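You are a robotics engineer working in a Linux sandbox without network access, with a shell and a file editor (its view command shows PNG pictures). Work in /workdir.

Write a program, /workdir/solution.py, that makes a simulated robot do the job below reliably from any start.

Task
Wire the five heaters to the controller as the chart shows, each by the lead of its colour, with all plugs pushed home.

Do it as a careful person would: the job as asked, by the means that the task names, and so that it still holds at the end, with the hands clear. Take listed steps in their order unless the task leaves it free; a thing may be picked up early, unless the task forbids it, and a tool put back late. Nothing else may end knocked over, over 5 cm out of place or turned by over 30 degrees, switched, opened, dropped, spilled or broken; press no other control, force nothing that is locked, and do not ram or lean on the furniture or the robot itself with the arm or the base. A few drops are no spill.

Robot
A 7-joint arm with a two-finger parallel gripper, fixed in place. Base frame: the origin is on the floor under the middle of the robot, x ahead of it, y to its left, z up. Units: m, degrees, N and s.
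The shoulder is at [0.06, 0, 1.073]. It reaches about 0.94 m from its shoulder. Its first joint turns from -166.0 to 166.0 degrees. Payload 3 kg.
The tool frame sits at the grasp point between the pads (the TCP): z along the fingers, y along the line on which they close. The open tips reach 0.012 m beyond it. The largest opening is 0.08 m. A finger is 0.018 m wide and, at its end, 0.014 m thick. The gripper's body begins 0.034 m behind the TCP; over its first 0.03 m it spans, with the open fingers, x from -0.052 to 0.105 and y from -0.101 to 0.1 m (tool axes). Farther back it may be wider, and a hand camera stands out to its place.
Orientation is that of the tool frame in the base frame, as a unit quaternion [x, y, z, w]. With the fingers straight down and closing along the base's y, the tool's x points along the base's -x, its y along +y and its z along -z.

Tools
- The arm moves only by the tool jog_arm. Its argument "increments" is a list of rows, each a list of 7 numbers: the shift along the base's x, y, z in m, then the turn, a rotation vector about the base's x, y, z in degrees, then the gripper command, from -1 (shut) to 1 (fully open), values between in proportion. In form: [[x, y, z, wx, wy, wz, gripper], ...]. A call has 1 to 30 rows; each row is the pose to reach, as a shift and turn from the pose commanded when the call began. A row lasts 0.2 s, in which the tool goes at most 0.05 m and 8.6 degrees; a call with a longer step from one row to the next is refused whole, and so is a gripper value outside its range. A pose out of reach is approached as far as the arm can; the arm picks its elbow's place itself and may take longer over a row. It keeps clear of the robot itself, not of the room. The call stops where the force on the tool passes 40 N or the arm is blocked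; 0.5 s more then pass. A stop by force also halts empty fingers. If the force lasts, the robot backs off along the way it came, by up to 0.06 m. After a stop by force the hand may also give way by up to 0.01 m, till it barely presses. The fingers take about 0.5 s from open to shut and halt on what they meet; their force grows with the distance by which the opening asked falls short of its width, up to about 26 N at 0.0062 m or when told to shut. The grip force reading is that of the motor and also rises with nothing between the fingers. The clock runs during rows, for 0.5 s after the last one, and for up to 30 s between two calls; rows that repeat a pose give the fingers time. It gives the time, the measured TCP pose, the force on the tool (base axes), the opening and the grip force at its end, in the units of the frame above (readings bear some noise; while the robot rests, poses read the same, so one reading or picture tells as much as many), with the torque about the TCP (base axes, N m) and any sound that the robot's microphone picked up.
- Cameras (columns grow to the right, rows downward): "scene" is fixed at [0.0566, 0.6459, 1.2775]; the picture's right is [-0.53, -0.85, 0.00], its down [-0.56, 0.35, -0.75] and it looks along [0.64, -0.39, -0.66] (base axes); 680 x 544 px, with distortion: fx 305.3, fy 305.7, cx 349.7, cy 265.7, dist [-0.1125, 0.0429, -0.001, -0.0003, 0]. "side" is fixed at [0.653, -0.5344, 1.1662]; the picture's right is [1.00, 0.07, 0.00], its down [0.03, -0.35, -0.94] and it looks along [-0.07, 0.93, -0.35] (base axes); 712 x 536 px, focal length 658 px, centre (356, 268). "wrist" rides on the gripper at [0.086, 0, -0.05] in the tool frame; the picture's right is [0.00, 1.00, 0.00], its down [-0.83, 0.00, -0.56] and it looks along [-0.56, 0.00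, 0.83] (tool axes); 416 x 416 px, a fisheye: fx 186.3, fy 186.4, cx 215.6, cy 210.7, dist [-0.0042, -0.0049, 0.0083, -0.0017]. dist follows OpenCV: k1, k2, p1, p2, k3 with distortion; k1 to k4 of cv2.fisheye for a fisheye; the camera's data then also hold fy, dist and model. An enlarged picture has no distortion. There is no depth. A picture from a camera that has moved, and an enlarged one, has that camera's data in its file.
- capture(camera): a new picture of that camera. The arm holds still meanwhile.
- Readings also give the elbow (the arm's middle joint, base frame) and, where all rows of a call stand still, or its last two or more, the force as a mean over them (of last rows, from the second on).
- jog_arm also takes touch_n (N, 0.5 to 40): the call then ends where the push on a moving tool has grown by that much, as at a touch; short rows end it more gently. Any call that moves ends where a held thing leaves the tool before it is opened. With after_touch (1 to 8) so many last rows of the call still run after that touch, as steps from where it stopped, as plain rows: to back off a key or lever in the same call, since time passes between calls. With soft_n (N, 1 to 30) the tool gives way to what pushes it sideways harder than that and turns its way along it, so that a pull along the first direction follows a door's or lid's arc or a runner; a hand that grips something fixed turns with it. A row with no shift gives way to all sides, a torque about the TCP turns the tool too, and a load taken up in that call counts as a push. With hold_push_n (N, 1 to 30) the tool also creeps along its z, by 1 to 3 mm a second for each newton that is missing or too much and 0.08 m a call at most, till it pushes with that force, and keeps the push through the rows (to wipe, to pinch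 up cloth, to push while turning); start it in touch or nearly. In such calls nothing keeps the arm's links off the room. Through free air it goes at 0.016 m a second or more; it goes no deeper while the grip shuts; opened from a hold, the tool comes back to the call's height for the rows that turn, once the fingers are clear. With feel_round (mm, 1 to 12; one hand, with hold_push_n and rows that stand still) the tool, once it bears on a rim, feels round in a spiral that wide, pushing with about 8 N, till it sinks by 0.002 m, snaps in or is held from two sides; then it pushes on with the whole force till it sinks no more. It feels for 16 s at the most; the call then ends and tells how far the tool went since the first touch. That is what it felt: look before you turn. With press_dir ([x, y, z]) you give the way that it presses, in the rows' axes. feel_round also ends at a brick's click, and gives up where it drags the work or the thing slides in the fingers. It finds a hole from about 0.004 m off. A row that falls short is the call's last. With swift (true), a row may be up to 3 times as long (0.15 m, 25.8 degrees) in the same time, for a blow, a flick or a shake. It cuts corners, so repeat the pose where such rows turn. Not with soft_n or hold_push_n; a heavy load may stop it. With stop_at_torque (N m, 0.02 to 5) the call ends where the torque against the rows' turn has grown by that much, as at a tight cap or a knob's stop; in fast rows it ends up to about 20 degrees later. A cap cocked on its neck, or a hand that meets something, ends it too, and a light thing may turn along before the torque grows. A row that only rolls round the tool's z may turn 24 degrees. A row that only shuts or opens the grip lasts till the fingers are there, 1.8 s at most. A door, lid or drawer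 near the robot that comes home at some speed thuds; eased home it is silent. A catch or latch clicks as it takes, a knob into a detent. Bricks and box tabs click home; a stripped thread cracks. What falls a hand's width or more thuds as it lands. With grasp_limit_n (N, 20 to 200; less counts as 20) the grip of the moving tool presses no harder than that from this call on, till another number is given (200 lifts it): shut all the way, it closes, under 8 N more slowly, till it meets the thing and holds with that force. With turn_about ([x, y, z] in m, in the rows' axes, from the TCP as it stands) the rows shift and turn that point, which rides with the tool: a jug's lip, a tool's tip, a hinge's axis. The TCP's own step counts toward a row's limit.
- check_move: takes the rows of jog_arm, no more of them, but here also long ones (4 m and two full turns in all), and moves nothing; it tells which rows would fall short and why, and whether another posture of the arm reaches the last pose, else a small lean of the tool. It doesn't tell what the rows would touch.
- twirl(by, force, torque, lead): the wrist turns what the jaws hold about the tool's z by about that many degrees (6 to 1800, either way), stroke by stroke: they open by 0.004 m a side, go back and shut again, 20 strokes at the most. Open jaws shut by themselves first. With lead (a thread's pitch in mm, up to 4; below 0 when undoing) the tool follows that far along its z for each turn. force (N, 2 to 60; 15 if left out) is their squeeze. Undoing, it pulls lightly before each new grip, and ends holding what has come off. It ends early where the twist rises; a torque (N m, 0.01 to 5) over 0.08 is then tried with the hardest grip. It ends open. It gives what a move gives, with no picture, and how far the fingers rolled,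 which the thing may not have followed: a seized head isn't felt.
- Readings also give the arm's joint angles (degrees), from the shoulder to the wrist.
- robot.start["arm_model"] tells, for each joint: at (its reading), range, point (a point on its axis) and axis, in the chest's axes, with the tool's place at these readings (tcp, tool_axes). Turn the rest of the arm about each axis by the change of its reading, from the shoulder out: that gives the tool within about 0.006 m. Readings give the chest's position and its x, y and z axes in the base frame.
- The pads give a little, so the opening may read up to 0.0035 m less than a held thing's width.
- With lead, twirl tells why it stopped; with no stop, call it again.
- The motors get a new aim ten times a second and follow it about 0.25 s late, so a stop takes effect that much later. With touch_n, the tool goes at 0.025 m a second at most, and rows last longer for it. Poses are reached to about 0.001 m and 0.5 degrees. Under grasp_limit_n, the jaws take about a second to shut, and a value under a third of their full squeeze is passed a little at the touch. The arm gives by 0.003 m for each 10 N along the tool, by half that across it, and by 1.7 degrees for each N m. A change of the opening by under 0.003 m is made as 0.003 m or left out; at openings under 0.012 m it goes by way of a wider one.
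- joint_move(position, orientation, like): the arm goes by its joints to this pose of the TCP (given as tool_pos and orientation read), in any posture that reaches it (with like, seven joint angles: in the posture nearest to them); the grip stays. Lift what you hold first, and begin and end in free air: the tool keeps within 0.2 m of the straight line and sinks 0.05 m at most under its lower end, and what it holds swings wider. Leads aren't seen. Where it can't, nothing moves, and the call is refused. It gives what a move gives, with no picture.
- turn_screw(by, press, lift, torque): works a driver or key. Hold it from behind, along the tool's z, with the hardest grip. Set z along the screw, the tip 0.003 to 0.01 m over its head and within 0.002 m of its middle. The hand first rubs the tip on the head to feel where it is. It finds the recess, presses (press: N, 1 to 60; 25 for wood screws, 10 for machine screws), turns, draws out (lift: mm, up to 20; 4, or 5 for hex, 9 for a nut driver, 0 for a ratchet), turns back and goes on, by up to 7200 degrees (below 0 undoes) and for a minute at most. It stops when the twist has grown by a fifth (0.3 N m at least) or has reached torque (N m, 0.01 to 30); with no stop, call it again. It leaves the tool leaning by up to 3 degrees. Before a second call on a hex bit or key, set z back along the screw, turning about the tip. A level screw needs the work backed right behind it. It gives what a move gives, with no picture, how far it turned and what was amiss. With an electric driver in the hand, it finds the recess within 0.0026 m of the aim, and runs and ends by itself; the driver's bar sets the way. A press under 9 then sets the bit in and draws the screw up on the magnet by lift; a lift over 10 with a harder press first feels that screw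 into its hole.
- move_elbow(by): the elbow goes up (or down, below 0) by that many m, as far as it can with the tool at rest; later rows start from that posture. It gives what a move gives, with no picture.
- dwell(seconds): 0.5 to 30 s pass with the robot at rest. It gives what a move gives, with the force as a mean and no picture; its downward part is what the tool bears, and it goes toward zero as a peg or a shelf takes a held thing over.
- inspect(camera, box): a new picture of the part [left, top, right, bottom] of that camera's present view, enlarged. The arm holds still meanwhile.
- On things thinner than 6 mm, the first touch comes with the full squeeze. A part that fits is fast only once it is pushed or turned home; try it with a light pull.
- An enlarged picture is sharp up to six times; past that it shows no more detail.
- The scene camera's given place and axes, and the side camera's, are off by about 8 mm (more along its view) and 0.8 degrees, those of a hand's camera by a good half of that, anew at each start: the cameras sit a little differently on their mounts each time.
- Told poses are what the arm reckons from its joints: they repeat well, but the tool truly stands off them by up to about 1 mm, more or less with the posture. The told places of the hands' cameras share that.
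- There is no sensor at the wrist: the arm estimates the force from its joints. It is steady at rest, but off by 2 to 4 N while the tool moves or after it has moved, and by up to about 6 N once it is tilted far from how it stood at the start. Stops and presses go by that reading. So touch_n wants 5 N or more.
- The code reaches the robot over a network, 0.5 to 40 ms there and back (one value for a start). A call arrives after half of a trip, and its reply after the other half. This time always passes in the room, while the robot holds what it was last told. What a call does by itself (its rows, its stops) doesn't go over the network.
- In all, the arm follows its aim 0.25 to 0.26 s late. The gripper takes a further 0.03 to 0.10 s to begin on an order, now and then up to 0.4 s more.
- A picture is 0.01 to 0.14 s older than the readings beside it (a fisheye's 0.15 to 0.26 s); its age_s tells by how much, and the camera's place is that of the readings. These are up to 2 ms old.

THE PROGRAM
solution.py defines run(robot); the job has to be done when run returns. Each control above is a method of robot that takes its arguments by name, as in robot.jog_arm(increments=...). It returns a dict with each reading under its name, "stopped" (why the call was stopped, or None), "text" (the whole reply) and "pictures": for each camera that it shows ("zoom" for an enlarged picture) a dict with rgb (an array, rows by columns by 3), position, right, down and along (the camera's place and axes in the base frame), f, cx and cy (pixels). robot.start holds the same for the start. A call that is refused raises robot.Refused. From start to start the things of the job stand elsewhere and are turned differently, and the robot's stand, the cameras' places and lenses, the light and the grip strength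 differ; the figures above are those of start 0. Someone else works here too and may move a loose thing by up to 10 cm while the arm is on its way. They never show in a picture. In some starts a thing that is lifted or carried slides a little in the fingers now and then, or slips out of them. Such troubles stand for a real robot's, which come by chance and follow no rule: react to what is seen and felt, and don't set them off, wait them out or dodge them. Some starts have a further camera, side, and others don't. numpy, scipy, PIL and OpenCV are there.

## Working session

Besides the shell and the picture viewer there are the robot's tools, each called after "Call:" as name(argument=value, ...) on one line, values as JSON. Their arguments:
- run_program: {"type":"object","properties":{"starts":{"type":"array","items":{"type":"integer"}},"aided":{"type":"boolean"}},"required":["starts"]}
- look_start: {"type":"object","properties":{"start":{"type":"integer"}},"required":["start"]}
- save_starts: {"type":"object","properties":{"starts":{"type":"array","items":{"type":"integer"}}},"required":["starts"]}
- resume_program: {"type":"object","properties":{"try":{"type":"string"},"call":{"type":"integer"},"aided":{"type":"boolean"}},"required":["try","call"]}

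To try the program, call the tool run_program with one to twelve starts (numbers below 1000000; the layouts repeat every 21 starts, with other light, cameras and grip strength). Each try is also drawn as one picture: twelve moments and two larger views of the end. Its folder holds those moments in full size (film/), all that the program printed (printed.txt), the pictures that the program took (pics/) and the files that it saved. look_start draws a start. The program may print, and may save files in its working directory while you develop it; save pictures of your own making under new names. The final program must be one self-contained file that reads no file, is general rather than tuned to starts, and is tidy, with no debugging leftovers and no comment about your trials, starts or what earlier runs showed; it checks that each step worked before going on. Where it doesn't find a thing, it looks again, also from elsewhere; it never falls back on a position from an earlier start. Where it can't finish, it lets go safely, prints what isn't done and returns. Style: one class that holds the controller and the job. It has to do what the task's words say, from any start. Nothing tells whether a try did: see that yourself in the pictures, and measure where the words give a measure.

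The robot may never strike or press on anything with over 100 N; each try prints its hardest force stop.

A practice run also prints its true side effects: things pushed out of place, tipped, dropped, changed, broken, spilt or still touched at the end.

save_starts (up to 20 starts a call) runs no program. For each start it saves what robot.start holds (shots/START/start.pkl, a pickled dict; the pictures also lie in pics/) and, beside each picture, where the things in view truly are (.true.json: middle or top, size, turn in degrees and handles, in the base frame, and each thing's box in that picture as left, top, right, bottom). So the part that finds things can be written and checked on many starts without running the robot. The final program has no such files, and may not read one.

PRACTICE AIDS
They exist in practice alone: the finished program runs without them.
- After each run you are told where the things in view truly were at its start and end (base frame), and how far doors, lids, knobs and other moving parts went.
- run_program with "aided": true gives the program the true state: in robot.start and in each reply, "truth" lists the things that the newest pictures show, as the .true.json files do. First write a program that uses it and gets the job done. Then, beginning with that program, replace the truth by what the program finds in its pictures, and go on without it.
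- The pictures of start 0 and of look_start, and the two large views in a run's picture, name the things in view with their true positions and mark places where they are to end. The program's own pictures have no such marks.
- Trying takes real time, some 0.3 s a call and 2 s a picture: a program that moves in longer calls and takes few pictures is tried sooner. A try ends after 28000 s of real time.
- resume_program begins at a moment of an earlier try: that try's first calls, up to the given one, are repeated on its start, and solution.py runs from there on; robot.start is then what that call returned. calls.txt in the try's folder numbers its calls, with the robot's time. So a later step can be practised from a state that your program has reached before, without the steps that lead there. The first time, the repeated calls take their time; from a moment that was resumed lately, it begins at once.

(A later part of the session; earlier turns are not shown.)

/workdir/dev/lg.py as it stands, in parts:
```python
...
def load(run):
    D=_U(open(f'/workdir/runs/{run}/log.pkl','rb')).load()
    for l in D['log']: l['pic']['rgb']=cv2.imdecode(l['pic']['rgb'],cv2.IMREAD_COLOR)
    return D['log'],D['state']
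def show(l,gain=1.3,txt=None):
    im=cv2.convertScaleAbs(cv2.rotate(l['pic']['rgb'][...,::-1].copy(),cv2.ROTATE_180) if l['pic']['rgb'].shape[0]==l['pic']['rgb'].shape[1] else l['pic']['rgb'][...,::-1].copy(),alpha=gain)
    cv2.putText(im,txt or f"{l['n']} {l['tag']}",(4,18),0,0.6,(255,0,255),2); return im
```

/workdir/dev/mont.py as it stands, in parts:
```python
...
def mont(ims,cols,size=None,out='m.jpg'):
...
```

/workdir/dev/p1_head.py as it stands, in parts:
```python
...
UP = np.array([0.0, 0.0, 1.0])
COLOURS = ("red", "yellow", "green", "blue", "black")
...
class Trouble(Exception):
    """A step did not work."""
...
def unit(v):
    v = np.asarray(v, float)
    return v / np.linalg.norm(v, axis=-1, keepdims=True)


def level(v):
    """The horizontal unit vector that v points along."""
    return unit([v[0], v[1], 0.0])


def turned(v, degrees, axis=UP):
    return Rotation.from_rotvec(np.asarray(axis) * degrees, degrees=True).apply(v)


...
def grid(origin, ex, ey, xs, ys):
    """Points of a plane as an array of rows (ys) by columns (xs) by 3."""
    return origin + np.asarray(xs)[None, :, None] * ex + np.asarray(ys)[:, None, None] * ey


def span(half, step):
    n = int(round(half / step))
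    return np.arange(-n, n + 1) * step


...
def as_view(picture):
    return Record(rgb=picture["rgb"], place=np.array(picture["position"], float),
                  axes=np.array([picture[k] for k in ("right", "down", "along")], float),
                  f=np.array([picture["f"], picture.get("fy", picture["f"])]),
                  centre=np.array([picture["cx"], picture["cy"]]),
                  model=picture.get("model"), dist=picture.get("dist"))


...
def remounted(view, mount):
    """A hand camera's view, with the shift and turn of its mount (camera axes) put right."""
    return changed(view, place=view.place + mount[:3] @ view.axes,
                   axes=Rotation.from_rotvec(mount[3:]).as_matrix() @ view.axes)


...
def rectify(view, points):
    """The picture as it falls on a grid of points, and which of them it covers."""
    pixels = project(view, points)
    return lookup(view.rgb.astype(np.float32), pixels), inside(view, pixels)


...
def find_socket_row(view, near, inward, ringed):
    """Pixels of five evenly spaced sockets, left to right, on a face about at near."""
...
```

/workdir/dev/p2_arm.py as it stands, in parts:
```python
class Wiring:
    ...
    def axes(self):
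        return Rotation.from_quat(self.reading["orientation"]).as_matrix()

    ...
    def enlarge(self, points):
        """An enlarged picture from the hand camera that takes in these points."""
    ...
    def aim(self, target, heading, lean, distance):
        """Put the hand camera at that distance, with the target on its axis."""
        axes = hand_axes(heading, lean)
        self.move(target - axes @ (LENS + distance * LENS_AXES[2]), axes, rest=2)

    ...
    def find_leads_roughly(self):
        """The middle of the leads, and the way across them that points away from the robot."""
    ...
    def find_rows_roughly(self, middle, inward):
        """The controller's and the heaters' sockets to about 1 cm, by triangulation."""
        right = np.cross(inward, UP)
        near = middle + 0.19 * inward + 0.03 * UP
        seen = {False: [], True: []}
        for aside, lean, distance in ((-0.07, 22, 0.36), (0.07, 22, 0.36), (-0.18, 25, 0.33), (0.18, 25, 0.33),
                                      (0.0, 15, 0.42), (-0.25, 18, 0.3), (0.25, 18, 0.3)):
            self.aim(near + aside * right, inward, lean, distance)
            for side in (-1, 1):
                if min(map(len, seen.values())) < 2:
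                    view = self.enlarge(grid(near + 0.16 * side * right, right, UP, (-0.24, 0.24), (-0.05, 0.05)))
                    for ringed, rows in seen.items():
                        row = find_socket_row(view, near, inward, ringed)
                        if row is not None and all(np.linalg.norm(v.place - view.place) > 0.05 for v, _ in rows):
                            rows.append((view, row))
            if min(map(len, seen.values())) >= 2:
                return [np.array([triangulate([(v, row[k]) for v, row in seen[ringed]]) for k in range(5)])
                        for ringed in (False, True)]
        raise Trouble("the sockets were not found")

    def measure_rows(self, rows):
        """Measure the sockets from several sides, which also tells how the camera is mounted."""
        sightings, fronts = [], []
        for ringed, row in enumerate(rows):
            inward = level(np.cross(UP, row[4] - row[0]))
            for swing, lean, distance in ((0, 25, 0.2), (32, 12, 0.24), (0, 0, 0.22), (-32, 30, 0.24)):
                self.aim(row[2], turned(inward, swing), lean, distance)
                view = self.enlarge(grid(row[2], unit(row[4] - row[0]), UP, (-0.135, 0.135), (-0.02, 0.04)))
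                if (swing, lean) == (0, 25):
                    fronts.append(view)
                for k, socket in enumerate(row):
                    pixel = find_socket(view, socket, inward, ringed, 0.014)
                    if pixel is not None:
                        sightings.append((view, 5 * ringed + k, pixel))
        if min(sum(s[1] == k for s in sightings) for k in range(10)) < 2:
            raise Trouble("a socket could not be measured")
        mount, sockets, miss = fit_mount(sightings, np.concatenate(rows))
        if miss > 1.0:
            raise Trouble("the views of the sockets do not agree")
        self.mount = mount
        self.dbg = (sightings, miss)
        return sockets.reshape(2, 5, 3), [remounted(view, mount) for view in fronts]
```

```bash
cd /workdir; cat > dev/p1b_chart.py <<'EOF'


# ---------------------------------------------------------------- reading the chart

def blobs(mask):
    """The connected parts of a mask as arrays of (column, row), the largest first."""
    count, labels = cv2.connectedComponents(mask.astype(np.uint8), connectivity=4)
    return sorted((np.argwhere(labels == k)[:, ::-1] for k in range(1, count)), key=len, reverse=True)


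def light_parts(grey):
    return grey > cv2.threshold(np.clip(grey, 0, 255).astype(np.uint8), 0, 255, cv2.THRESH_OTSU)[0]


def hull_mask(shape, pixels, shrink):
    mask = cv2.fillConvexPoly(np.zeros(shape, np.uint8), cv2.convexHull(pixels.astype(np.int32)), 1)
    return cv2.erode(mask, np.ones((2 * shrink + 1,) * 2, np.uint8), borderValue=0) > 0


def lettering(grey, last_sign=False):
    """The print on the light field of a picture, cut out and brought to a fixed size."""
    light = light_parts(grey)
    field = hull_mask(grey.shape, blobs(light)[0], 2)
    signs = blobs(field & ~light)
    signs = [s for s in signs if np.ptp(s[:, 1]) > 0.6 * np.ptp(signs[0][:, 1])]
    if not signs:
        raise Trouble("no print was found")
    ink = max(signs, key=lambda s: s[:, 0].max()) if last_sign else np.concatenate(signs)
    (left, top), (right, bottom) = ink.min(0), ink.max(0) + 1
    cut = cv2.GaussianBlur(cv2.resize(grey[top:bottom, left:right], (24 if last_sign else 96, 24)), (0, 0), 1.2)
    return unit((cut - cut.mean()).ravel())


def pair_up(these, those):
    """For each of these letterings, the index of the one among those that reads the same."""
    likeness = np.array(these) @ np.array(those).T
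    order = linear_sum_assignment(-likeness)[1]
    if (likeness.argmax(1) != order).any() or likeness.max(1).min() < 0.5:
        raise Trouble("the chart and the labels could not be matched")
    return order


def chart_rows(view):
    """The chart's rows as (colour, zone lettering, heater lettering)."""
    image = cv2.resize(view.rgb[::-1, ::-1], None, fx=2, fy=2, interpolation=cv2.INTER_CUBIC).astype(np.float32)
    white = np.percentile(image.reshape(-1, 3), 93, axis=0)
    light = (image / white).min(2) > 0.62
    for board in blobs(light)[:4]:
        width = np.ptp(board[:, 0])
        bars = [b for b in blobs(hull_mask(light.shape, board, 4) & ~light)
                if 0.25 * width < np.ptp(b[:, 0]) < 0.6 * width and np.ptp(b[:, 1]) < 0.3 * np.ptp(b[:, 0])]
        if len(bars) == len(COLOURS):
            break
    else:
        raise Trouble("the chart was not found")
    bars.sort(key=lambda b: b[:, 1].mean())
    ends = [[b[np.abs(b[:, 0] - edge) < 0.08 * np.ptp(b[:, 0])] for edge in (b[:, 0].min(), b[:, 0].max())]
            for b in bars]
    paints = [np.median(image[e[:, 1], e[:, 0]], axis=0) / white for e in map(np.concatenate, ends)]
    colours = linear_sum_assignment(-colour_shares(np.array(paints)))[1]
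    regular = np.array([(x, 80 * k + 40) for k in range(len(bars)) for x in (300, 660)], np.float32)
    warp = cv2.findHomography(np.array([e.mean(0) for pair in ends for e in pair]), regular)[0]
    sheet = cv2.warpPerspective(image.mean(2), warp, (960, 80 * len(bars)), borderMode=cv2.BORDER_REPLICATE)
    return [(COLOURS[c], lettering(row[:, 140:278], True), lettering(row[:, 682:]))
            for c, row in zip(colours, np.split(sheet, len(bars)))]


def label_above(view, socket, right, numbered):
    points = grid(socket, right, UP, span(0.011 if numbered else 0.024, 0.0002), 0.0195 - span(0.012, 0.0002))
    return lettering(rectify(view, points)[0].mean(2), numbered)
EOF
cat > dev/c1.py <<'EOF'
import sys; sys.path.insert(0,'/workdir')
exec(open('/workdir/dev/p1_head.py').read()); exec(open('/workdir/dev/p1b_chart.py').read())
from dev.lg import *
ims=[]
def colour_shares(p):
    print(p.round(2).tolist()); return np.eye(5)
_l=lettering
def lettering(g,last=False):
    im=np.clip(g,0,255).astype(np.uint8)
    try: r=_l(g,last); im2=cv2.resize((r.reshape(24,-1)/np.abs(r).max()*120+128).astype(np.uint8),None,fx=1.5,fy=1.5)
    except Trouble: r=None; im2=np.zeros((36,36),np.uint8)
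    o=np.zeros((100,150),np.uint8); im=cv2.resize(im,None,fx=.5,fy=.5); o[:im.shape[0],:im.shape[1]]=im; o[64:,:im2.shape[1]]=im2
    ims.append(o); return r
for r in [0,4,8,14,16,18]:
    log,st=load(f'005_start{r}'); S=st['S']
    ch=[l for l in log if l['tag']=='chart'][0]
    rows=chart_rows(as_view(ch['pic']))
    pics=[l for l in log if l['tag']==''][-8:]
    fr=[remounted(as_view(pics[k]['pic']),st['mount']) for k in (0,4)]
    right=level(S[1,4]-S[0,0])
    for k in (0,1):
        lab=[label_above(fr[k],s,right,k==0) for s in S[k]]
        Lk=np.array([x[1+k] for x in rows])@np.array(lab).T
        srt=np.sort(Lk,1)
        print(r,Lk.argmax(1),srt[:,-1].round(2),(srt[:,-1]-srt[:,-2]).round(2))
mont(ims[:120],10,None,'m.jpg')
EOF
python dev/c1.py
```

```text
[[0.7699999809265137, 0.30000001192092896, 0.2800000011920929], [0.9800000190734863, 0.8100000023841858, 0.3400000035762787], [0.23999999463558197, 0.38999998569488525, 0.7599999904632568], [0.27000001072883606, 0.5899999737739563, 0.3700000047683716], [0.1899999976158142, 0.1899999976158142, 0.20999999344348907]]
0 [0 1 2 3 4] [0.99 0.95 0.96 0.97 0.97] [0.62 0.33 0.45 0.89 0.51]
0 [1 2 0 2 3] [0.91 0.98 0.99 0.27 0.97] [0.74 0.84 0.83 0.13 0.85]
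[[0.7699999809265137, 0.28999999165534973, 0.27000001072883606], [0.9900000095367432, 0.8199999928474426, 0.3499999940395355], [0.23999999463558197, 0.3799999952316284, 0.75], [0.2800000011920929, 0.5799999833106995, 0.3499999940395355], [0.20000000298023224, 0.1899999976158142, 0.1899999976158142]]
4 [0 1 2 3 4] [0.97 0.95 0.96 0.97 0.97] [0.68 0.41 0.41 0.95 0.49]
4 [1 2 0 2 3] [0.87 0.97 0.96 0.28 0.94] [0.69 0.8  0.83 0.14 0.85]
[[0.7599999904632568, 0.30000001192092896, 0.2800000011920929], [0.9900000095367432, 0.8100000023841858, 0.3499999940395355], [0.23999999463558197, 0.38999998569488525, 0.7599999904632568], [0.27000001072883606, 0.5799999833106995, 0.36000001430511475], [0.1899999976158142, 0.1899999976158142, 0.20999999344348907]]
8 [0 1 2 3 4] [0.95 0.94 0.98 0.97 0.97] [0.64 0.39 0.4  0.93 0.6 ]
8 [1 2 0 2 3] [0.88 0.97 0.98 0.29 0.92] [0.69 0.84 0.82 0.15 0.8 ]
[[0.7599999904632568, 0.30000001192092896, 0.2800000011920929], [0.9700000286102295, 0.800000011920929, 0.3400000035762787], [0.23999999463558197, 0.38999998569488525, 0.7699999809265137], [0.27000001072883606, 0.5799999833106995, 0.36000001430511475], [0.20000000298023224, 0.1899999976158142, 0.20999999344348907]]
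14 [0 1 2 3 4] [0.98 0.95 0.97 0.98 0.98] [0.64 0.38 0.42 0.97 0.56]
14 [1 2 0 2 3] [0.9  0.97 0.97 0.29 0.97] [0.75 0.82 0.81 0.2  0.86]
[[0.7599999904632568, 0.30000001192092896, 0.30000001192092896], [0.9800000190734863, 0.8199999928474426, 0.36000001430511475], [0.23999999463558197, 0.4000000059604645, 0.7599999904632568], [0.2800000011920929, 0.5799999833106995, 0.3700000047683716], [0.20000000298023224, 0.20999999344348907, 0.20999999344348907]]
16 [0 1 2 3 4] [0.96 0.96 0.96 0.97 0.95] [0.65 0.39 0.41 0.93 0.54]
16 [1 1 0 4 3] [0.8  0.15 0.97 0.13 0.91] [0.66 0.07 0.84 0.02 0.82]
[[0.7699999809265137, 0.30000001192092896, 0.28999999165534973], [0.9700000286102295, 0.8100000023841858, 0.36000001430511475], [0.23000000417232513, 0.38999998569488525, 0.75], [0.27000001072883606, 0.5699999928474426, 0.36000001430511475], [0.18000000715255737, 0.1899999976158142, 0.20999999344348907]]
18 [0 1 2 3 4] [0.97 0.97 0.97 0.98 0.94] [0.64 0.35 0.42 0.96 0.49]
18 [1 2 0 2 3] [0.87 0.98 0.97 0.26 0.92] [0.72 0.81 0.83 0.16 0.82]
```

View /workdir/m.jpg

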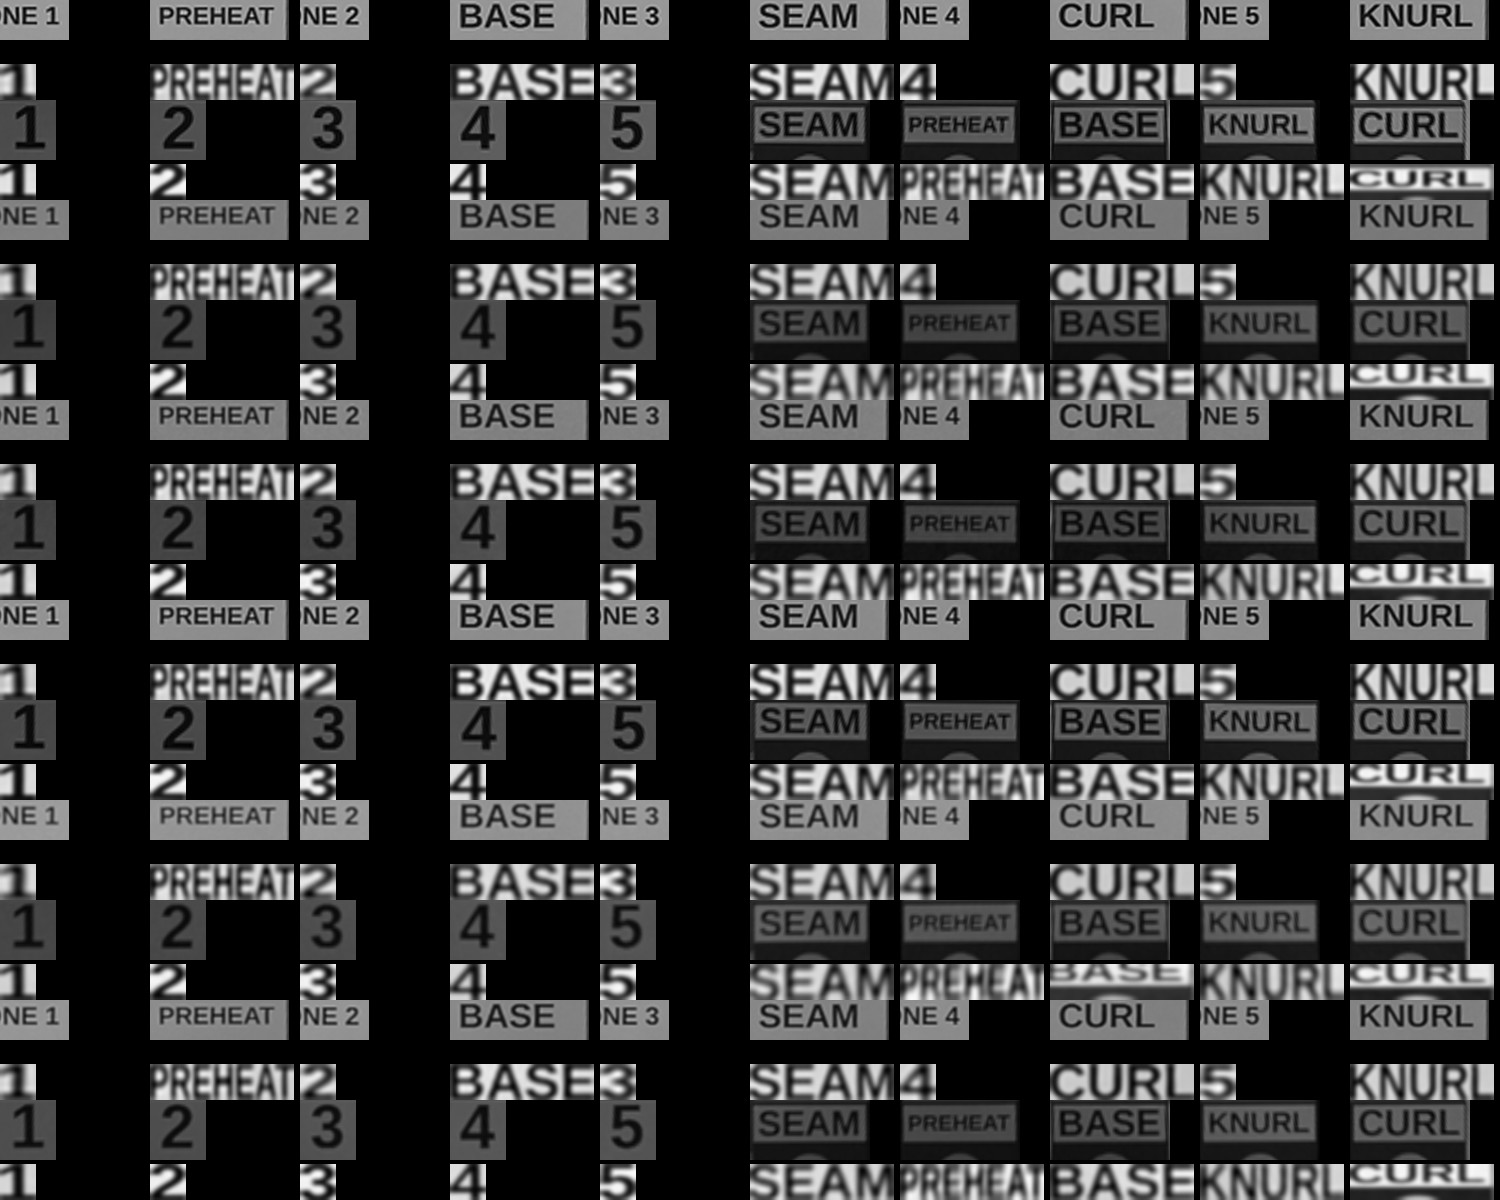

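```bash
cd /workdir; python - <<'EOF'
import re
s=open('dev/p1b_chart.py').read()
s=s.replace("80 * k + 40","80 * k + 46")
s=s.replace("span(0.011 if numbered else 0.024, 0.0002), 0.0195 - span(0.012, 0.0002))","span(0.011 if numbered else 0.0212, 0.0002), 0.0212 - span(0.0106, 0.0002))")
open('dev/p1b_chart.py','w').write(s)
s=open('dev/p2_arm.py').read()
s=s.replace("""            for swing, lean, distance in ((0, 25, 0.2), (32, 12, 0.24), (0, 0, 0.22), (-32, 30, 0.24)):
                self.aim(row[2], turned(inward, swing), lean, distance)
                view = self.enlarge(grid(row[2], unit(row[4] - row[0]), UP, (-0.135, 0.135), (-0.02, 0.04)))
                if (swing, lean) == (0, 25):
""","""            right = np.cross(inward, UP)
            for swing, lean, aside in ((0, 25, 0), (-38, 30, 0), (0, 15, -0.075), (0, -10, 0), (0, 15, 0.075), (38, 5, 0)):
                self.aim(row[2] + aside * right, turned(inward, swing), lean, 0.215)
                view = self.enlarge(grid(row[2], right, UP, (-0.135, 0.135), (-0.02, 0.04)))
                if len(fronts) == ringed:
""")
open('dev/p2_arm.py','w').write(s)
EOF
python dev/c1.py | grep -v '^\[\['
cat > dev/x7.py <<'EOF'
JOB=Wiring
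def experiment(j,spy):
    spy.verbose=False
    mid,inw=j.find_leads_roughly()
    rows=j.find_rows_roughly(mid,inw)
    spy.tag='rows'
    S,fr=j.measure_rows(rows); j.S=S
    print('mount',(j.mount[:3]*1000).round(1),'miss',round(j.dbg[1],2),len(j.dbg[0]),[( (np.ptp(r@level(r[4]-r[0]))*250).round(2),r[:,2].mean().round(4)) for r in S]); del j.dbg
    c=S.mean((0,1)); right=level(S[1,4]-S[0,0]); inw=np.cross(UP,right)
    spy.tag='chart'
    t=c+0.19*inw+0.15*UP
    j.aim(t,inw,42,0.45); j.enlarge(grid(t,right,UP,(-.25,.25),(-.13,.13)))
    spy.tag='top'
    o=S[0,2].copy(); o[2]=S[1,:,2].mean()-0.03
    for s in (-0.14,0.165,0.47):
        t=o+s*right-0.125*inw
        j.aim(t,inw,-8,0.33); print(j.reading['joint angles'],j.reading['stopped'])
        j.enlarge(grid(t,right,inw,(-.19,.19),(-.185,.15)))
EOF
cat dev/p1_head.py dev/p2_arm.py dev/debug.py dev/x7.py > solution.py
```

```text
0 [0 1 2 3 4] [0.99 0.95 0.96 0.97 0.97] [0.62 0.35 0.44 0.89 0.49]
0 [1 2 0 4 3] [0.89 0.97 0.99 0.99 0.96] [0.73 0.68 0.89 0.71 0.87]
4 [0 1 2 3 4] [0.96 0.96 0.95 0.97 0.97] [0.67 0.42 0.41 0.96 0.48]
4 [1 2 0 4 3] [0.89 0.97 0.96 0.98 0.91] [0.72 0.7  0.86 0.69 0.78]
8 [0 1 2 3 4] [0.96 0.94 0.98 0.97 0.96] [0.64 0.4  0.39 0.95 0.6 ]
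8 [1 2 0 4 3] [0.89 0.98 0.99 0.98 0.91] [0.7  0.69 0.89 0.69 0.8 ]
14 [0 1 2 3 4] [0.98 0.96 0.97 0.98 0.97] [0.63 0.41 0.43 0.96 0.53]
14 [1 2 0 4 3] [0.91 0.97 0.96 0.98 0.97] [0.76 0.68 0.88 0.7  0.87]
16 [0 1 2 3 4] [0.96 0.95 0.97 0.96 0.94] [0.66 0.38 0.43 0.91 0.54]
16 [1 2 0 4 3] [0.88 0.97 0.98 0.97 0.94] [0.72 0.73 0.87 0.68 0.79]
18 [0 1 2 3 4] [0.97 0.96 0.98 0.98 0.94] [0.64 0.34 0.41 0.95 0.48]
18 [1 2 0 4 3] [0.86 0.98 0.98 0.98 0.95] [0.71 0.7  0.89 0.72 0.81]
```

Call:
run_program(starts=[5,9,12,14,15,16], aided=true)

```text
start 5: the program ran to its end; ended at 43 s after 38 calls; force stops 0; side effects: none; picture: runs/011_start5/film.png
truly, at the start (base frame, m): red lead middle [0.433, 0.299, 0.733]; red plug middle [0.234, 0.515, 0.737], turned -138.0 degrees; red plug middle [0.635, 0.085, 0.737], turned 43.0 degrees; yellow lead middle [0.516, 0.291, 0.733]; yellow plug middle [0.306, 0.497, 0.737], turned -136.0 degrees; yellow plug middle [0.726, 0.085, 0.737], turned 100.0 degrees; blue lead middle [0.494, 0.179, 0.733]; blue plug middle [0.263, 0.359, 0.737], turned 51.0 degrees; blue plug middle [0.714, -0.011, 0.737], turned -134.0 degrees; green lead middle [0.606, 0.321, 0.733]; green plug middle [0.396, 0.526, 0.737], turned 46.0 degrees; green plug middle [0.814, 0.113, 0.737], turned -135.0 degrees; black lead middle [0.405, 0.258, 0.733]; black plug middle [0.208, 0.475, 0.737], turned -137.0 degrees; black plug middle [0.612, 0.053, 0.737], turned 56.0 degrees
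truly, at the end (base frame, m): red lead middle [0.433, 0.299, 0.733]; red plug middle [0.234, 0.515, 0.737], turned -138.0 degrees; red plug middle [0.635, 0.085, 0.737], turned 43.0 degrees; yellow lead middle [0.516, 0.291, 0.733]; yellow plug middle [0.306, 0.497, 0.737], turned -136.0 degrees; yellow plug middle [0.726, 0.085, 0.737], turned 100.0 degrees; blue lead middle [0.494, 0.179, 0.733]; blue plug middle [0.263, 0.359, 0.737], turned 51.0 degrees; blue plug middle [0.714, -0.011, 0.737], turned -134.0 degrees; green lead middle [0.606, 0.321, 0.733]; green plug middle [0.396, 0.526, 0.737], turned 46.0 degrees; green plug middle [0.814, 0.113, 0.737], turned -135.0 degrees; black lead middle [0.405, 0.258, 0.733]; black plug middle [0.208, 0.475, 0.737], turned -137.0 degrees; black plug middle [0.612, 0.053, 0.737], turned 56.0 degrees; blue sample cup middle [0.853, -0.172, 0.758], turned -45.0 degrees
mount [-2.   4.1 -0.7] miss 0.14 60 [(np.float64(49.9), np.float64(0.7652)), (np.float64(57.85), np.float64(0.7595))]
[32.3, 0.1, 33.7, 134.1, 3.3, 53.3, 18.5] None
[14.9, -2.4, 14.5, 137.0, -1.7, 52.9, -14.6] None
[0.3, 21.7, 1.9, 104.0, -7.3, 60.5, -38.9] None
real 42 cpu 3

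start 9: the program ran to its end; ended at 43 s after 38 calls; force stops 0; side effects: none; picture: runs/011_start9/film.png
truly, at the start (base frame, m): red lead middle [0.483, 0.422, 0.735]; red plug middle [0.244, 0.592, 0.737], turned -124.0 degrees; red plug middle [0.731, 0.267, 0.737], turned 58.0 degrees; yellow lead middle [0.526, 0.384, 0.733]; yellow plug middle [0.32, 0.591, 0.737], turned -126.0 degrees; yellow plug middle [0.721, 0.166, 0.737], turned 44.0 degrees; blue lead middle [0.437, 0.267, 0.733]; blue plug middle [0.223, 0.466, 0.737], turned 49.0 degrees; blue plug middle [0.601, 0.032, 0.737], turned -160.0 degrees; green lead middle [0.649, 0.305, 0.733]; green plug middle [0.448, 0.519, 0.737], turned 43.0 degrees; green plug middle [0.846, 0.088, 0.737], turned -138.0 degrees; black lead middle [0.532, 0.233, 0.733]; black plug middle [0.34, 0.455, 0.737], turned -140.0 degrees; black plug middle [0.726, 0.011, 0.737], turned 41.0 degrees; scrap tray middle [0.071, 0.646, 0.745], turned -45.0 degrees
truly, at the end (base frame, m): red lead middle [0.483, 0.422, 0.735]; red plug middle [0.244, 0.592, 0.737], turned -124.0 degrees; red plug middle [0.731, 0.267, 0.737], turned 58.0 degrees; yellow lead middle [0.526, 0.384, 0.733]; yellow plug middle [0.32, 0.591, 0.737], turned -126.0 degrees; yellow plug middle [0.721, 0.166, 0.737], turned 44.0 degrees; blue lead middle [0.437, 0.267, 0.733]; blue plug middle [0.223, 0.466, 0.737], turned 49.0 degrees; blue plug middle [0.601, 0.032, 0.737], turned -160.0 degrees; green lead middle [0.649, 0.305, 0.733]; green plug middle [0.448, 0.519, 0.737], turned 43.0 degrees; green plug middle [0.846, 0.088, 0.737], turned -138.0 degrees; black lead middle [0.532, 0.233, 0.733]; black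 plug middle [0.34, 0.455, 0.737], turned -140.0 degrees; black plug middle [0.726, 0.011, 0.737], turned 41.0 degrees; blue sample cup middle [0.889, -0.136, 0.758], turned -45.0 degrees
mount [ 0.2  2.9 -1.8] miss 0.12 60 [(np.float64(49.8), np.float64(0.7659)), (np.float64(57.77), np.float64(0.7603))]
[51.8, 7.6, 12.4, 124.4, 1.0, 55.7, 18.8] None
[32.9, 5.1, -2.0, 127.4, -2.1, 55.1, -12.7] None
[13.9, 28.5, -10.6, 93.9, 0.0, 64.2, -40.8] None
real 44 cpu 3

start 12: the program ran to its end; ended at 43 s after 38 calls; force stops 0; side effects: none; picture: runs/011_start12/film.png
truly, at the start (base frame, m): red lead middle [0.476, 0.289, 0.733]; red plug middle [0.268, 0.497, 0.737], turned -135.0 degrees; red plug middle [0.686, 0.084, 0.737], turned 46.0 degrees; yellow lead middle [0.499, 0.371, 0.733]; yellow plug middle [0.288, 0.574, 0.738], turned -145.0 degrees; yellow plug middle [0.707, 0.164, 0.738], turned -139.0 degrees; blue lead middle [0.478, 0.214, 0.733]; blue plug middle [0.265, 0.417, 0.737], turned 48.0 degrees; blue plug middle [0.691, 0.011, 0.737], turned 49.0 degrees; green lead middle [0.626, 0.355, 0.733]; green plug middle [0.413, 0.558, 0.737], turned 46.0 degrees; green plug middle [0.836, 0.15, 0.737], turned -134.0 degrees; black lead middle [0.629, 0.264, 0.733]; black plug middle [0.393, 0.425, 0.737], turned -129.0 degrees; black plug middle [0.845, 0.077, 0.737], turned 54.0 degrees
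truly, at the end (base frame, m): red lead middle [0.476, 0.289, 0.733]; red plug middle [0.268, 0.497, 0.737], turned -135.0 degrees; red plug middle [0.686, 0.084, 0.737], turned 46.0 degrees; yellow lead middle [0.499, 0.371, 0.733]; yellow plug middle [0.288, 0.574, 0.738], turned -145.0 degrees; yellow plug middle [0.707, 0.164, 0.738], turned -139.0 degrees; blue lead middle [0.478, 0.214, 0.733]; blue plug middle [0.265, 0.417, 0.737], turned 48.0 degrees; blue plug middle [0.691, 0.011, 0.737], turned 49.0 degrees; green lead middle [0.626, 0.355, 0.733]; green plug middle [0.413, 0.558, 0.737], turned 46.0 degrees; green plug middle [0.836, 0.15, 0.737], turned -134.0 degrees; black lead middle [0.629, 0.264, 0.733]; black plug middle [0.393, 0.425, 0.737], turned -129.0 degrees; black plug middle [0.845, 0.077, 0.737], turned 54.0 degrees; blue sample cup middle [0.889, -0.136, 0.758], turned -45.0 degrees
mount [  2.7  -0.6 -10.4] miss 0.13 55 [(np.float64(49.89), np.float64(0.7654)), (np.float64(57.81), np.float64(0.7595))]
[49.6, 7.5, 14.8, 124.7, 0.6, 55.2, 19.1] None
[30.9, 5.2, 0.2, 127.4, -2.6, 55.1, -12.3] None
[12.4, 28.2, -8.8, 94.2, -1.3, 64.1, -40.1] None
real 42 cpu 4

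start 14: the program ran to its end; ended at 43 s after 38 calls; force stops 0; side effects: none; picture: runs/011_start14/film.png
truly, at the start (base frame, m): red lead middle [0.509, 0.176, 0.733]; red plug middle [0.304, 0.386, 0.737], turned -136.0 degrees; red plug middle [0.717, -0.032, 0.737], turned 45.0 degrees; yellow lead middle [0.623, 0.281, 0.733]; yellow plug middle [0.402, 0.474, 0.737], turned -135.0 degrees; yellow plug middle [0.846, 0.089, 0.737], turned -140.0 degrees; blue lead middle [0.565, 0.07, 0.733]; blue plug middle [0.348, 0.268, 0.737], turned 49.0 degrees; blue plug middle [0.782, -0.129, 0.737], turned 50.0 degrees; green lead middle [0.721, 0.157, 0.733]; green plug middle [0.52, 0.372, 0.742], turned 58.0 degrees; green plug middle [0.926, -0.053, 0.737], turned -137.0 degrees; black lead middle [0.677, 0.112, 0.733]; black plug middle [0.462, 0.313, 0.737], turned -133.0 degrees; black plug middle [0.894, -0.087, 0.737], turned 48.0 degrees; scrap tray middle [0.141, 0.505, 0.745], turned -45.0 degrees
truly, at the end (base frame, m): red lead middle [0.509, 0.176, 0.733]; red plug middle [0.304, 0.386, 0.737], turned -136.0 degrees; red plug middle [0.717, -0.032, 0.737], turned 45.0 degrees; yellow lead middle [0.623, 0.281, 0.733]; yellow plug middle [0.402, 0.474, 0.737], turned -135.0 degrees; yellow plug middle [0.846, 0.089, 0.737], turned -140.0 degrees; blue lead middle [0.565, 0.07, 0.733]; blue plug middle [0.348, 0.268, 0.737], turned 49.0 degrees; blue plug middle [0.782, -0.129, 0.737], turned 50.0 degrees; green lead middle [0.721, 0.157, 0.733]; green plug middle [0.52, 0.372, 0.742], turned 58.0 degrees; green plug middle [0.926, -0.053, 0.737], turned -137.0 degrees; black lead middle [0.677, 0.112, 0.733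]; black plug middle [0.462, 0.313, 0.737], turned -133.0 degrees; black plug middle [0.894, -0.087, 0.737], turned 48.0 degrees; blue sample cup middle [0.96, -0.278, 0.758], turned -45.0 degrees
mount [ 2.3  0.5 10.8] miss 0.16 56 [(np.float64(49.9), np.float64(0.7646)), (np.float64(57.92), np.float64(0.7584))]
[42.3, -5.1, 6.0, 140.3, 1.5, 52.8, 2.3] None
[24.0, 7.0, -10.3, 125.5, -3.5, 54.4, -29.2] None
[4.9, 44.1, -17.0, 69.8, 5.7, 72.3, -55.0] None
real 41 cpu 4

start 15: the program ran to its end; ended at 27 s after 30 calls; force stops 6, the hardest at 49 N; side effects: none; picture: runs/011_start15/film.png
truly, at the start (base frame, m): red lead middle [0.443, 0.457, 0.733]; red plug middle [0.272, 0.696, 0.737], turned -144.0 degrees; red plug middle [0.616, 0.22, 0.737], turned 36.0 degrees; yellow lead middle [0.552, 0.481, 0.733]; yellow plug middle [0.346, 0.69, 0.737], turned -135.0 degrees; yellow plug middle [0.721, 0.248, 0.738], turned 4.0 degrees; blue lead middle [0.509, 0.257, 0.733]; blue plug middle [0.303, 0.467, 0.737], turned 46.0 degrees; blue plug middle [0.714, 0.047, 0.737], turned 47.0 degrees; green lead middle [0.665, 0.385, 0.733]; green plug middle [0.476, 0.607, 0.737], turned 41.0 degrees; green plug middle [0.855, 0.164, 0.737], turned -140.0 degrees; black lead middle [0.607, 0.336, 0.733]; black plug middle [0.456, 0.581, 0.741], turned 36.0 degrees; black plug middle [0.811, 0.124, 0.737], turned -134.0 degrees
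truly, at the end (base frame, m): red lead middle [0.443, 0.457, 0.733]; red plug middle [0.272, 0.696, 0.737], turned -144.0 degrees; red plug middle [0.616, 0.22, 0.737], turned 36.0 degrees; yellow lead middle [0.552, 0.481, 0.733]; yellow plug middle [0.346, 0.69, 0.737], turned -135.0 degrees; yellow plug middle [0.721, 0.248, 0.738], turned 4.0 degrees; blue lead middle [0.509, 0.257, 0.733]; blue plug middle [0.303, 0.467, 0.737], turned 46.0 degrees; blue plug middle [0.714, 0.047, 0.737], turned 47.0 degrees; green lead middle [0.665, 0.385, 0.733]; green plug middle [0.476, 0.607, 0.737], turned 41.0 degrees; green plug middle [0.855, 0.164, 0.737], turned -140.0 degrees; black lead middle [0.607, 0.336, 0.733]; black plug middle [0.456, 0.581, 0.741], turned 36.0 degrees; black plug middle [0.811, 0.124, 0.737], turned -134.0 degrees
Traceback (most recent call last):
  File "solution.py", line 395, in run
    try: experiment(job,spy)
         ~~~~~~~~~~^^^^^^^^^
  File "solution.py", line 405, in experiment
    S,fr=j.measure_rows(rows); j.S=S
         ~~~~~~~~~~~~~~^^^^^^
  File "solution.py", line 367, in measure_rows
    raise Trouble("a socket could not be measured")
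<run_path>.Trouble: a socket could not be measured

real 30 cpu 3

start 16: the program ran to its end; ended at 43 s after 38 calls; force stops 0; side effects: none; picture: runs/011_start16/film.png
truly, at the start (base frame, m): red lead middle [0.442, 0.422, 0.733]; red plug middle [0.244, 0.636, 0.737], turned 37.0 degrees; red plug middle [0.647, 0.214, 0.737], turned 43.0 degrees; yellow lead middle [0.541, 0.469, 0.735]; yellow plug middle [0.382, 0.715, 0.737], turned 35.0 degrees; yellow plug middle [0.652, 0.203, 0.753], turned 90.0 degrees; blue lead middle [0.433, 0.416, 0.733]; blue plug middle [0.277, 0.665, 0.737], turned 36.0 degrees; blue plug middle [0.593, 0.169, 0.737], turned 35.0 degrees; green lead middle [0.549, 0.506, 0.733]; green plug middle [0.337, 0.708, 0.737], turned 38.0 degrees; green plug middle [0.756, 0.301, 0.737], turned -132.0 degrees; black lead middle [0.57, 0.379, 0.733]; black plug middle [0.391, 0.608, 0.737], turned -152.0 degrees; black plug middle [0.79, 0.186, 0.737], turned 54.0 degrees
truly, at the end (base frame, m): red lead middle [0.442, 0.422, 0.733]; red plug middle [0.244, 0.636, 0.737], turned 37.0 degrees; red plug middle [0.647, 0.214, 0.737], turned 43.0 degrees; yellow lead middle [0.541, 0.469, 0.735]; yellow plug middle [0.382, 0.715, 0.737], turned 35.0 degrees; yellow plug middle [0.652, 0.203, 0.753], turned 90.0 degrees; blue lead middle [0.433, 0.416, 0.733]; blue plug middle [0.277, 0.665, 0.737], turned 36.0 degrees; blue plug middle [0.593, 0.169, 0.737], turned 35.0 degrees; green lead middle [0.549, 0.506, 0.733]; green plug middle [0.337, 0.708, 0.737], turned 38.0 degrees; green plug middle [0.756, 0.301, 0.737], turned -132.0 degrees; black lead middle [0.57, 0.379, 0.733]; black plug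 middle [0.391, 0.608, 0.737], turned -152.0 degrees; black plug middle [0.79, 0.186, 0.737], turned 54.0 degrees; blue sample cup middle [0.889, -0.066, 0.758], turned -45.0 degrees
mount [ 0.3 -3.4  2.7] miss 0.11 60 [(np.float64(50.07), np.float64(0.7662)), (np.float64(57.94), np.float64(0.7607))]
[63.3, 17.3, 3.9, 110.3, 2.1, 59.9, 21.0] None
[43.7, 11.3, -6.8, 118.9, 0.2, 57.8, -8.2] None
[24.3, 30.7, -16.3, 91.1, 3.9, 65.8, -37.0] None
real 44 cpu 3
```

```bash
cd /workdir; python - <<'EOF'
from dev.lg import *
log,st=load('011_start15')
for l in log: print(l['n'],l['tag'],l['tool_pos'],l['joint angles'])
mont([show(l) for l in log],6,260,'m.jpg')
EOF
```

```text
2  [0.4901, 0.3794, 0.9463] [23.4, 8.8, 17.0, 136.7, -9.8, 13.0, 7.8]
3  [0.4901, 0.3794, 0.9463] [23.4, 8.8, 17.0, 136.7, -9.8, 13.0, 7.8]
5  [0.5825, 0.273, 0.9456] [6.9, 11.3, 20.5, 133.2, 6.0, 14.9, -20.3]
6  [0.5825, 0.273, 0.9456] [6.9, 11.3, 20.5, 133.2, 6.0, 14.9, -20.3]
8 rows [0.4545, 0.5207, 0.8696] [53.3, 28.4, -2.2, 120.8, -18.1, 6.6, 24.8]
10 rows [0.4213, 0.569, 0.8618] [92.0, 38.4, -34.3, 111.8, -16.1, 19.4, 74.6]
12 rows [0.4157, 0.5862, 0.8833] [60.8, 31.6, -2.0, 107.8, -6.7, 26.1, 20.1]
14 rows [0.5069, 0.5716, 0.8999] [50.6, 49.6, 1.6, 66.6, 0.0, 73.8, 7.5]
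16 rows [0.5203, 0.4801, 0.8828] [45.8, 28.7, 0.4, 113.0, -1.3, 23.4, 2.5]
18 rows [0.5095, 0.5348, 0.8932] [41.5, 36.1, 9.3, 94.9, -3.8, 45.5, -31.2]
20 rows [0.7148, 0.4589, 0.8114] [25.1, 63.6, 13.2, 60.5, 0.4, 49.4, -56.5]
22 rows [0.7147, 0.4584, 0.8107] [24.7, 63.8, 13.6, 60.3, 1.0, 49.7, -56.1]
24 rows [0.7146, 0.4587, 0.81] [24.6, 64.9, 14.0, 58.3, 1.2, 51.8, -56.7]
26 rows [0.7144, 0.4591, 0.8094] [24.9, 66.1, 13.9, 55.7, 1.0, 54.3, -57.0]
28 rows [0.7141, 0.4594, 0.8087] [24.9, 67.3, 14.2, 53.2, 1.1, 56.6, -57.5]
30 rows [0.7138, 0.4609, 0.8077] [25.3, 69.4, 14.5, 49.2, 0.7, 60.1, -59.1]
```

View /workdir/runs/011_start15/film.png

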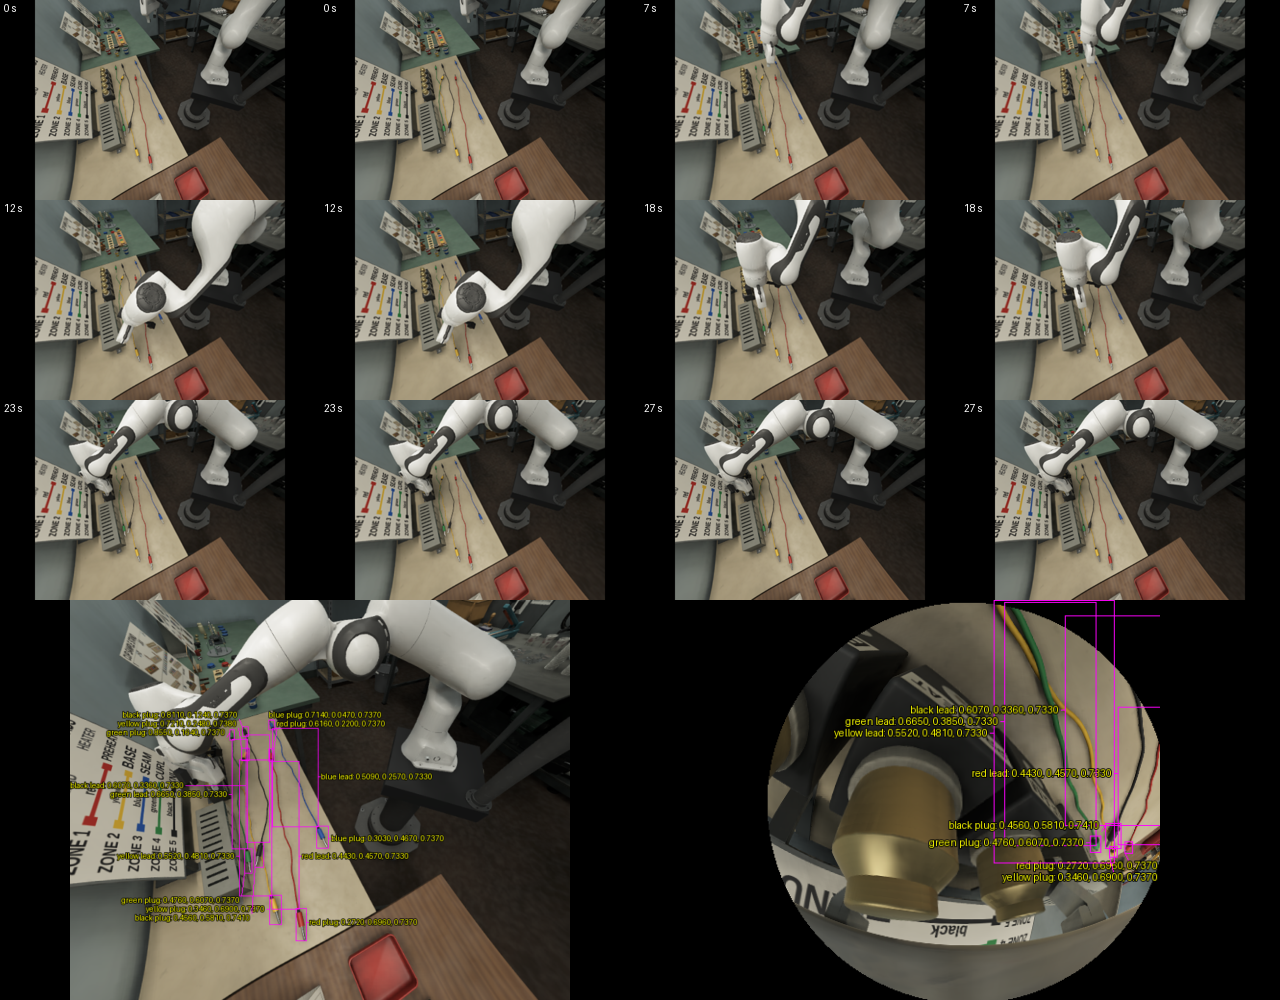

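```bash
cd /workdir; cat > dev/r1.py <<'EOF'
import sys; sys.path.insert(0,'/workdir')
exec(open('/workdir/dev/p1_head.py').read())
from dev.lg import *
log,st=load('011_start15'); ims=[]
for l in log[:4]:
    v=as_view(l['pic']); inw=level(v.axes[2]); near=v.place+0.36*v.axes[2]
    im=l['pic']['rgb'][...,::-1].copy(); im=cv2.resize(im,None,fx=1.9,fy=1.9,interpolation=cv2.INTER_CUBIC)
    for ringed in (False,True):
        r=find_socket_row(v,near,inw,ringed)
        if r is not None:
            for p in r: cv2.circle(im,tuple((p*1.9+.5).astype(int)),6,(0,255,0) if ringed else (0,0,255),1)
    ims.append(cv2.rotate(im,cv2.ROTATE_180)[150:550])
mont(ims,2,None,'m.jpg')
EOF
python dev/r1.py
```

```text
(no output)
```

View /workdir/m.jpg

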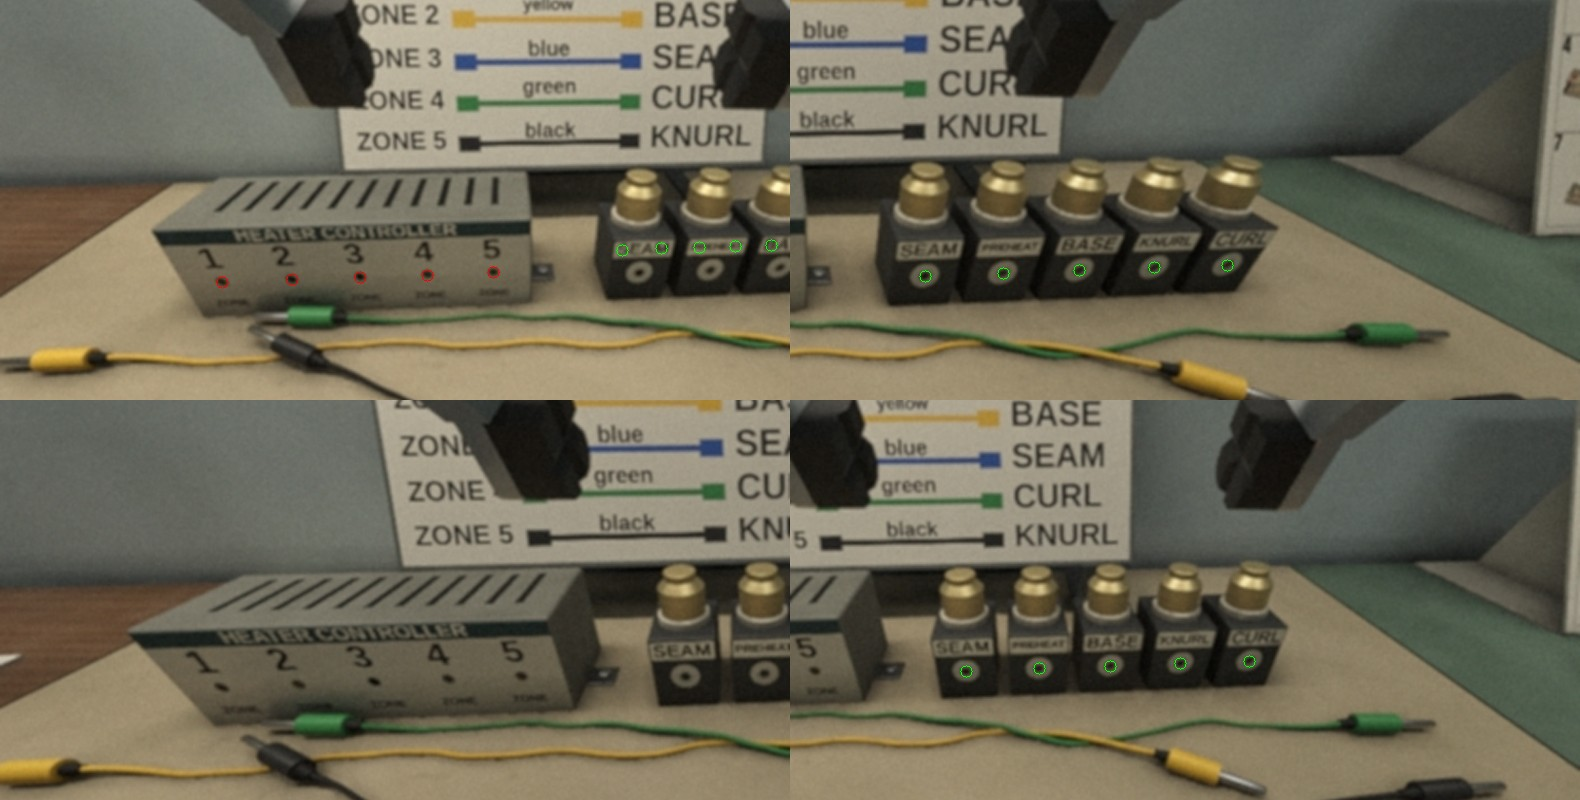

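```bash
cd /workdir; cat > dev/t1.py <<'EOF'
import sys; sys.path.insert(0,'/workdir')
exec(open('/workdir/dev/p1_head.py').read())
from dev.lg import *
ims=[]
for r in [5,9,12,14,16]:
    log,st=load(f'011_start{r}'); S=st['S']
    right=level(S[1,4]-S[0,0]); inw=np.cross(UP,right); o=S[0,2].copy(); o[2]=S[1,:,2].mean()-0.03
    row=[]
    for l,s in zip([l for l in log if l['tag']=='top'],(-0.14,0.165,0.47)):
        v=remounted(as_view(l['pic']),st['mount'])
        im,seen=rectify(v,grid(o+s*right-0.15*inw+0.0075*UP,right,-inw,span(.24,.001),span(.19,.001)))
        ims.append(np.clip(im[...,::-1]*seen[...,None]*1.2,0,255).astype(np.uint8))
    print(v.f,l['box'])
mont(ims[:12],3,None,'m.jpg'); cv2.imwrite('m2.jpg',np.hstack(ims[12:]))
EOF
python dev/t1.py
```

```text
[236.7 236.7] [105, 78, 330, 302]
[236.7 236.7] [101, 78, 326, 303]
[246.6 246.6] [103, 82, 324, 302]
[222.8 222.8] [100, 74, 332, 306]
[230.9 230.9] [101, 78, 330, 306]
```

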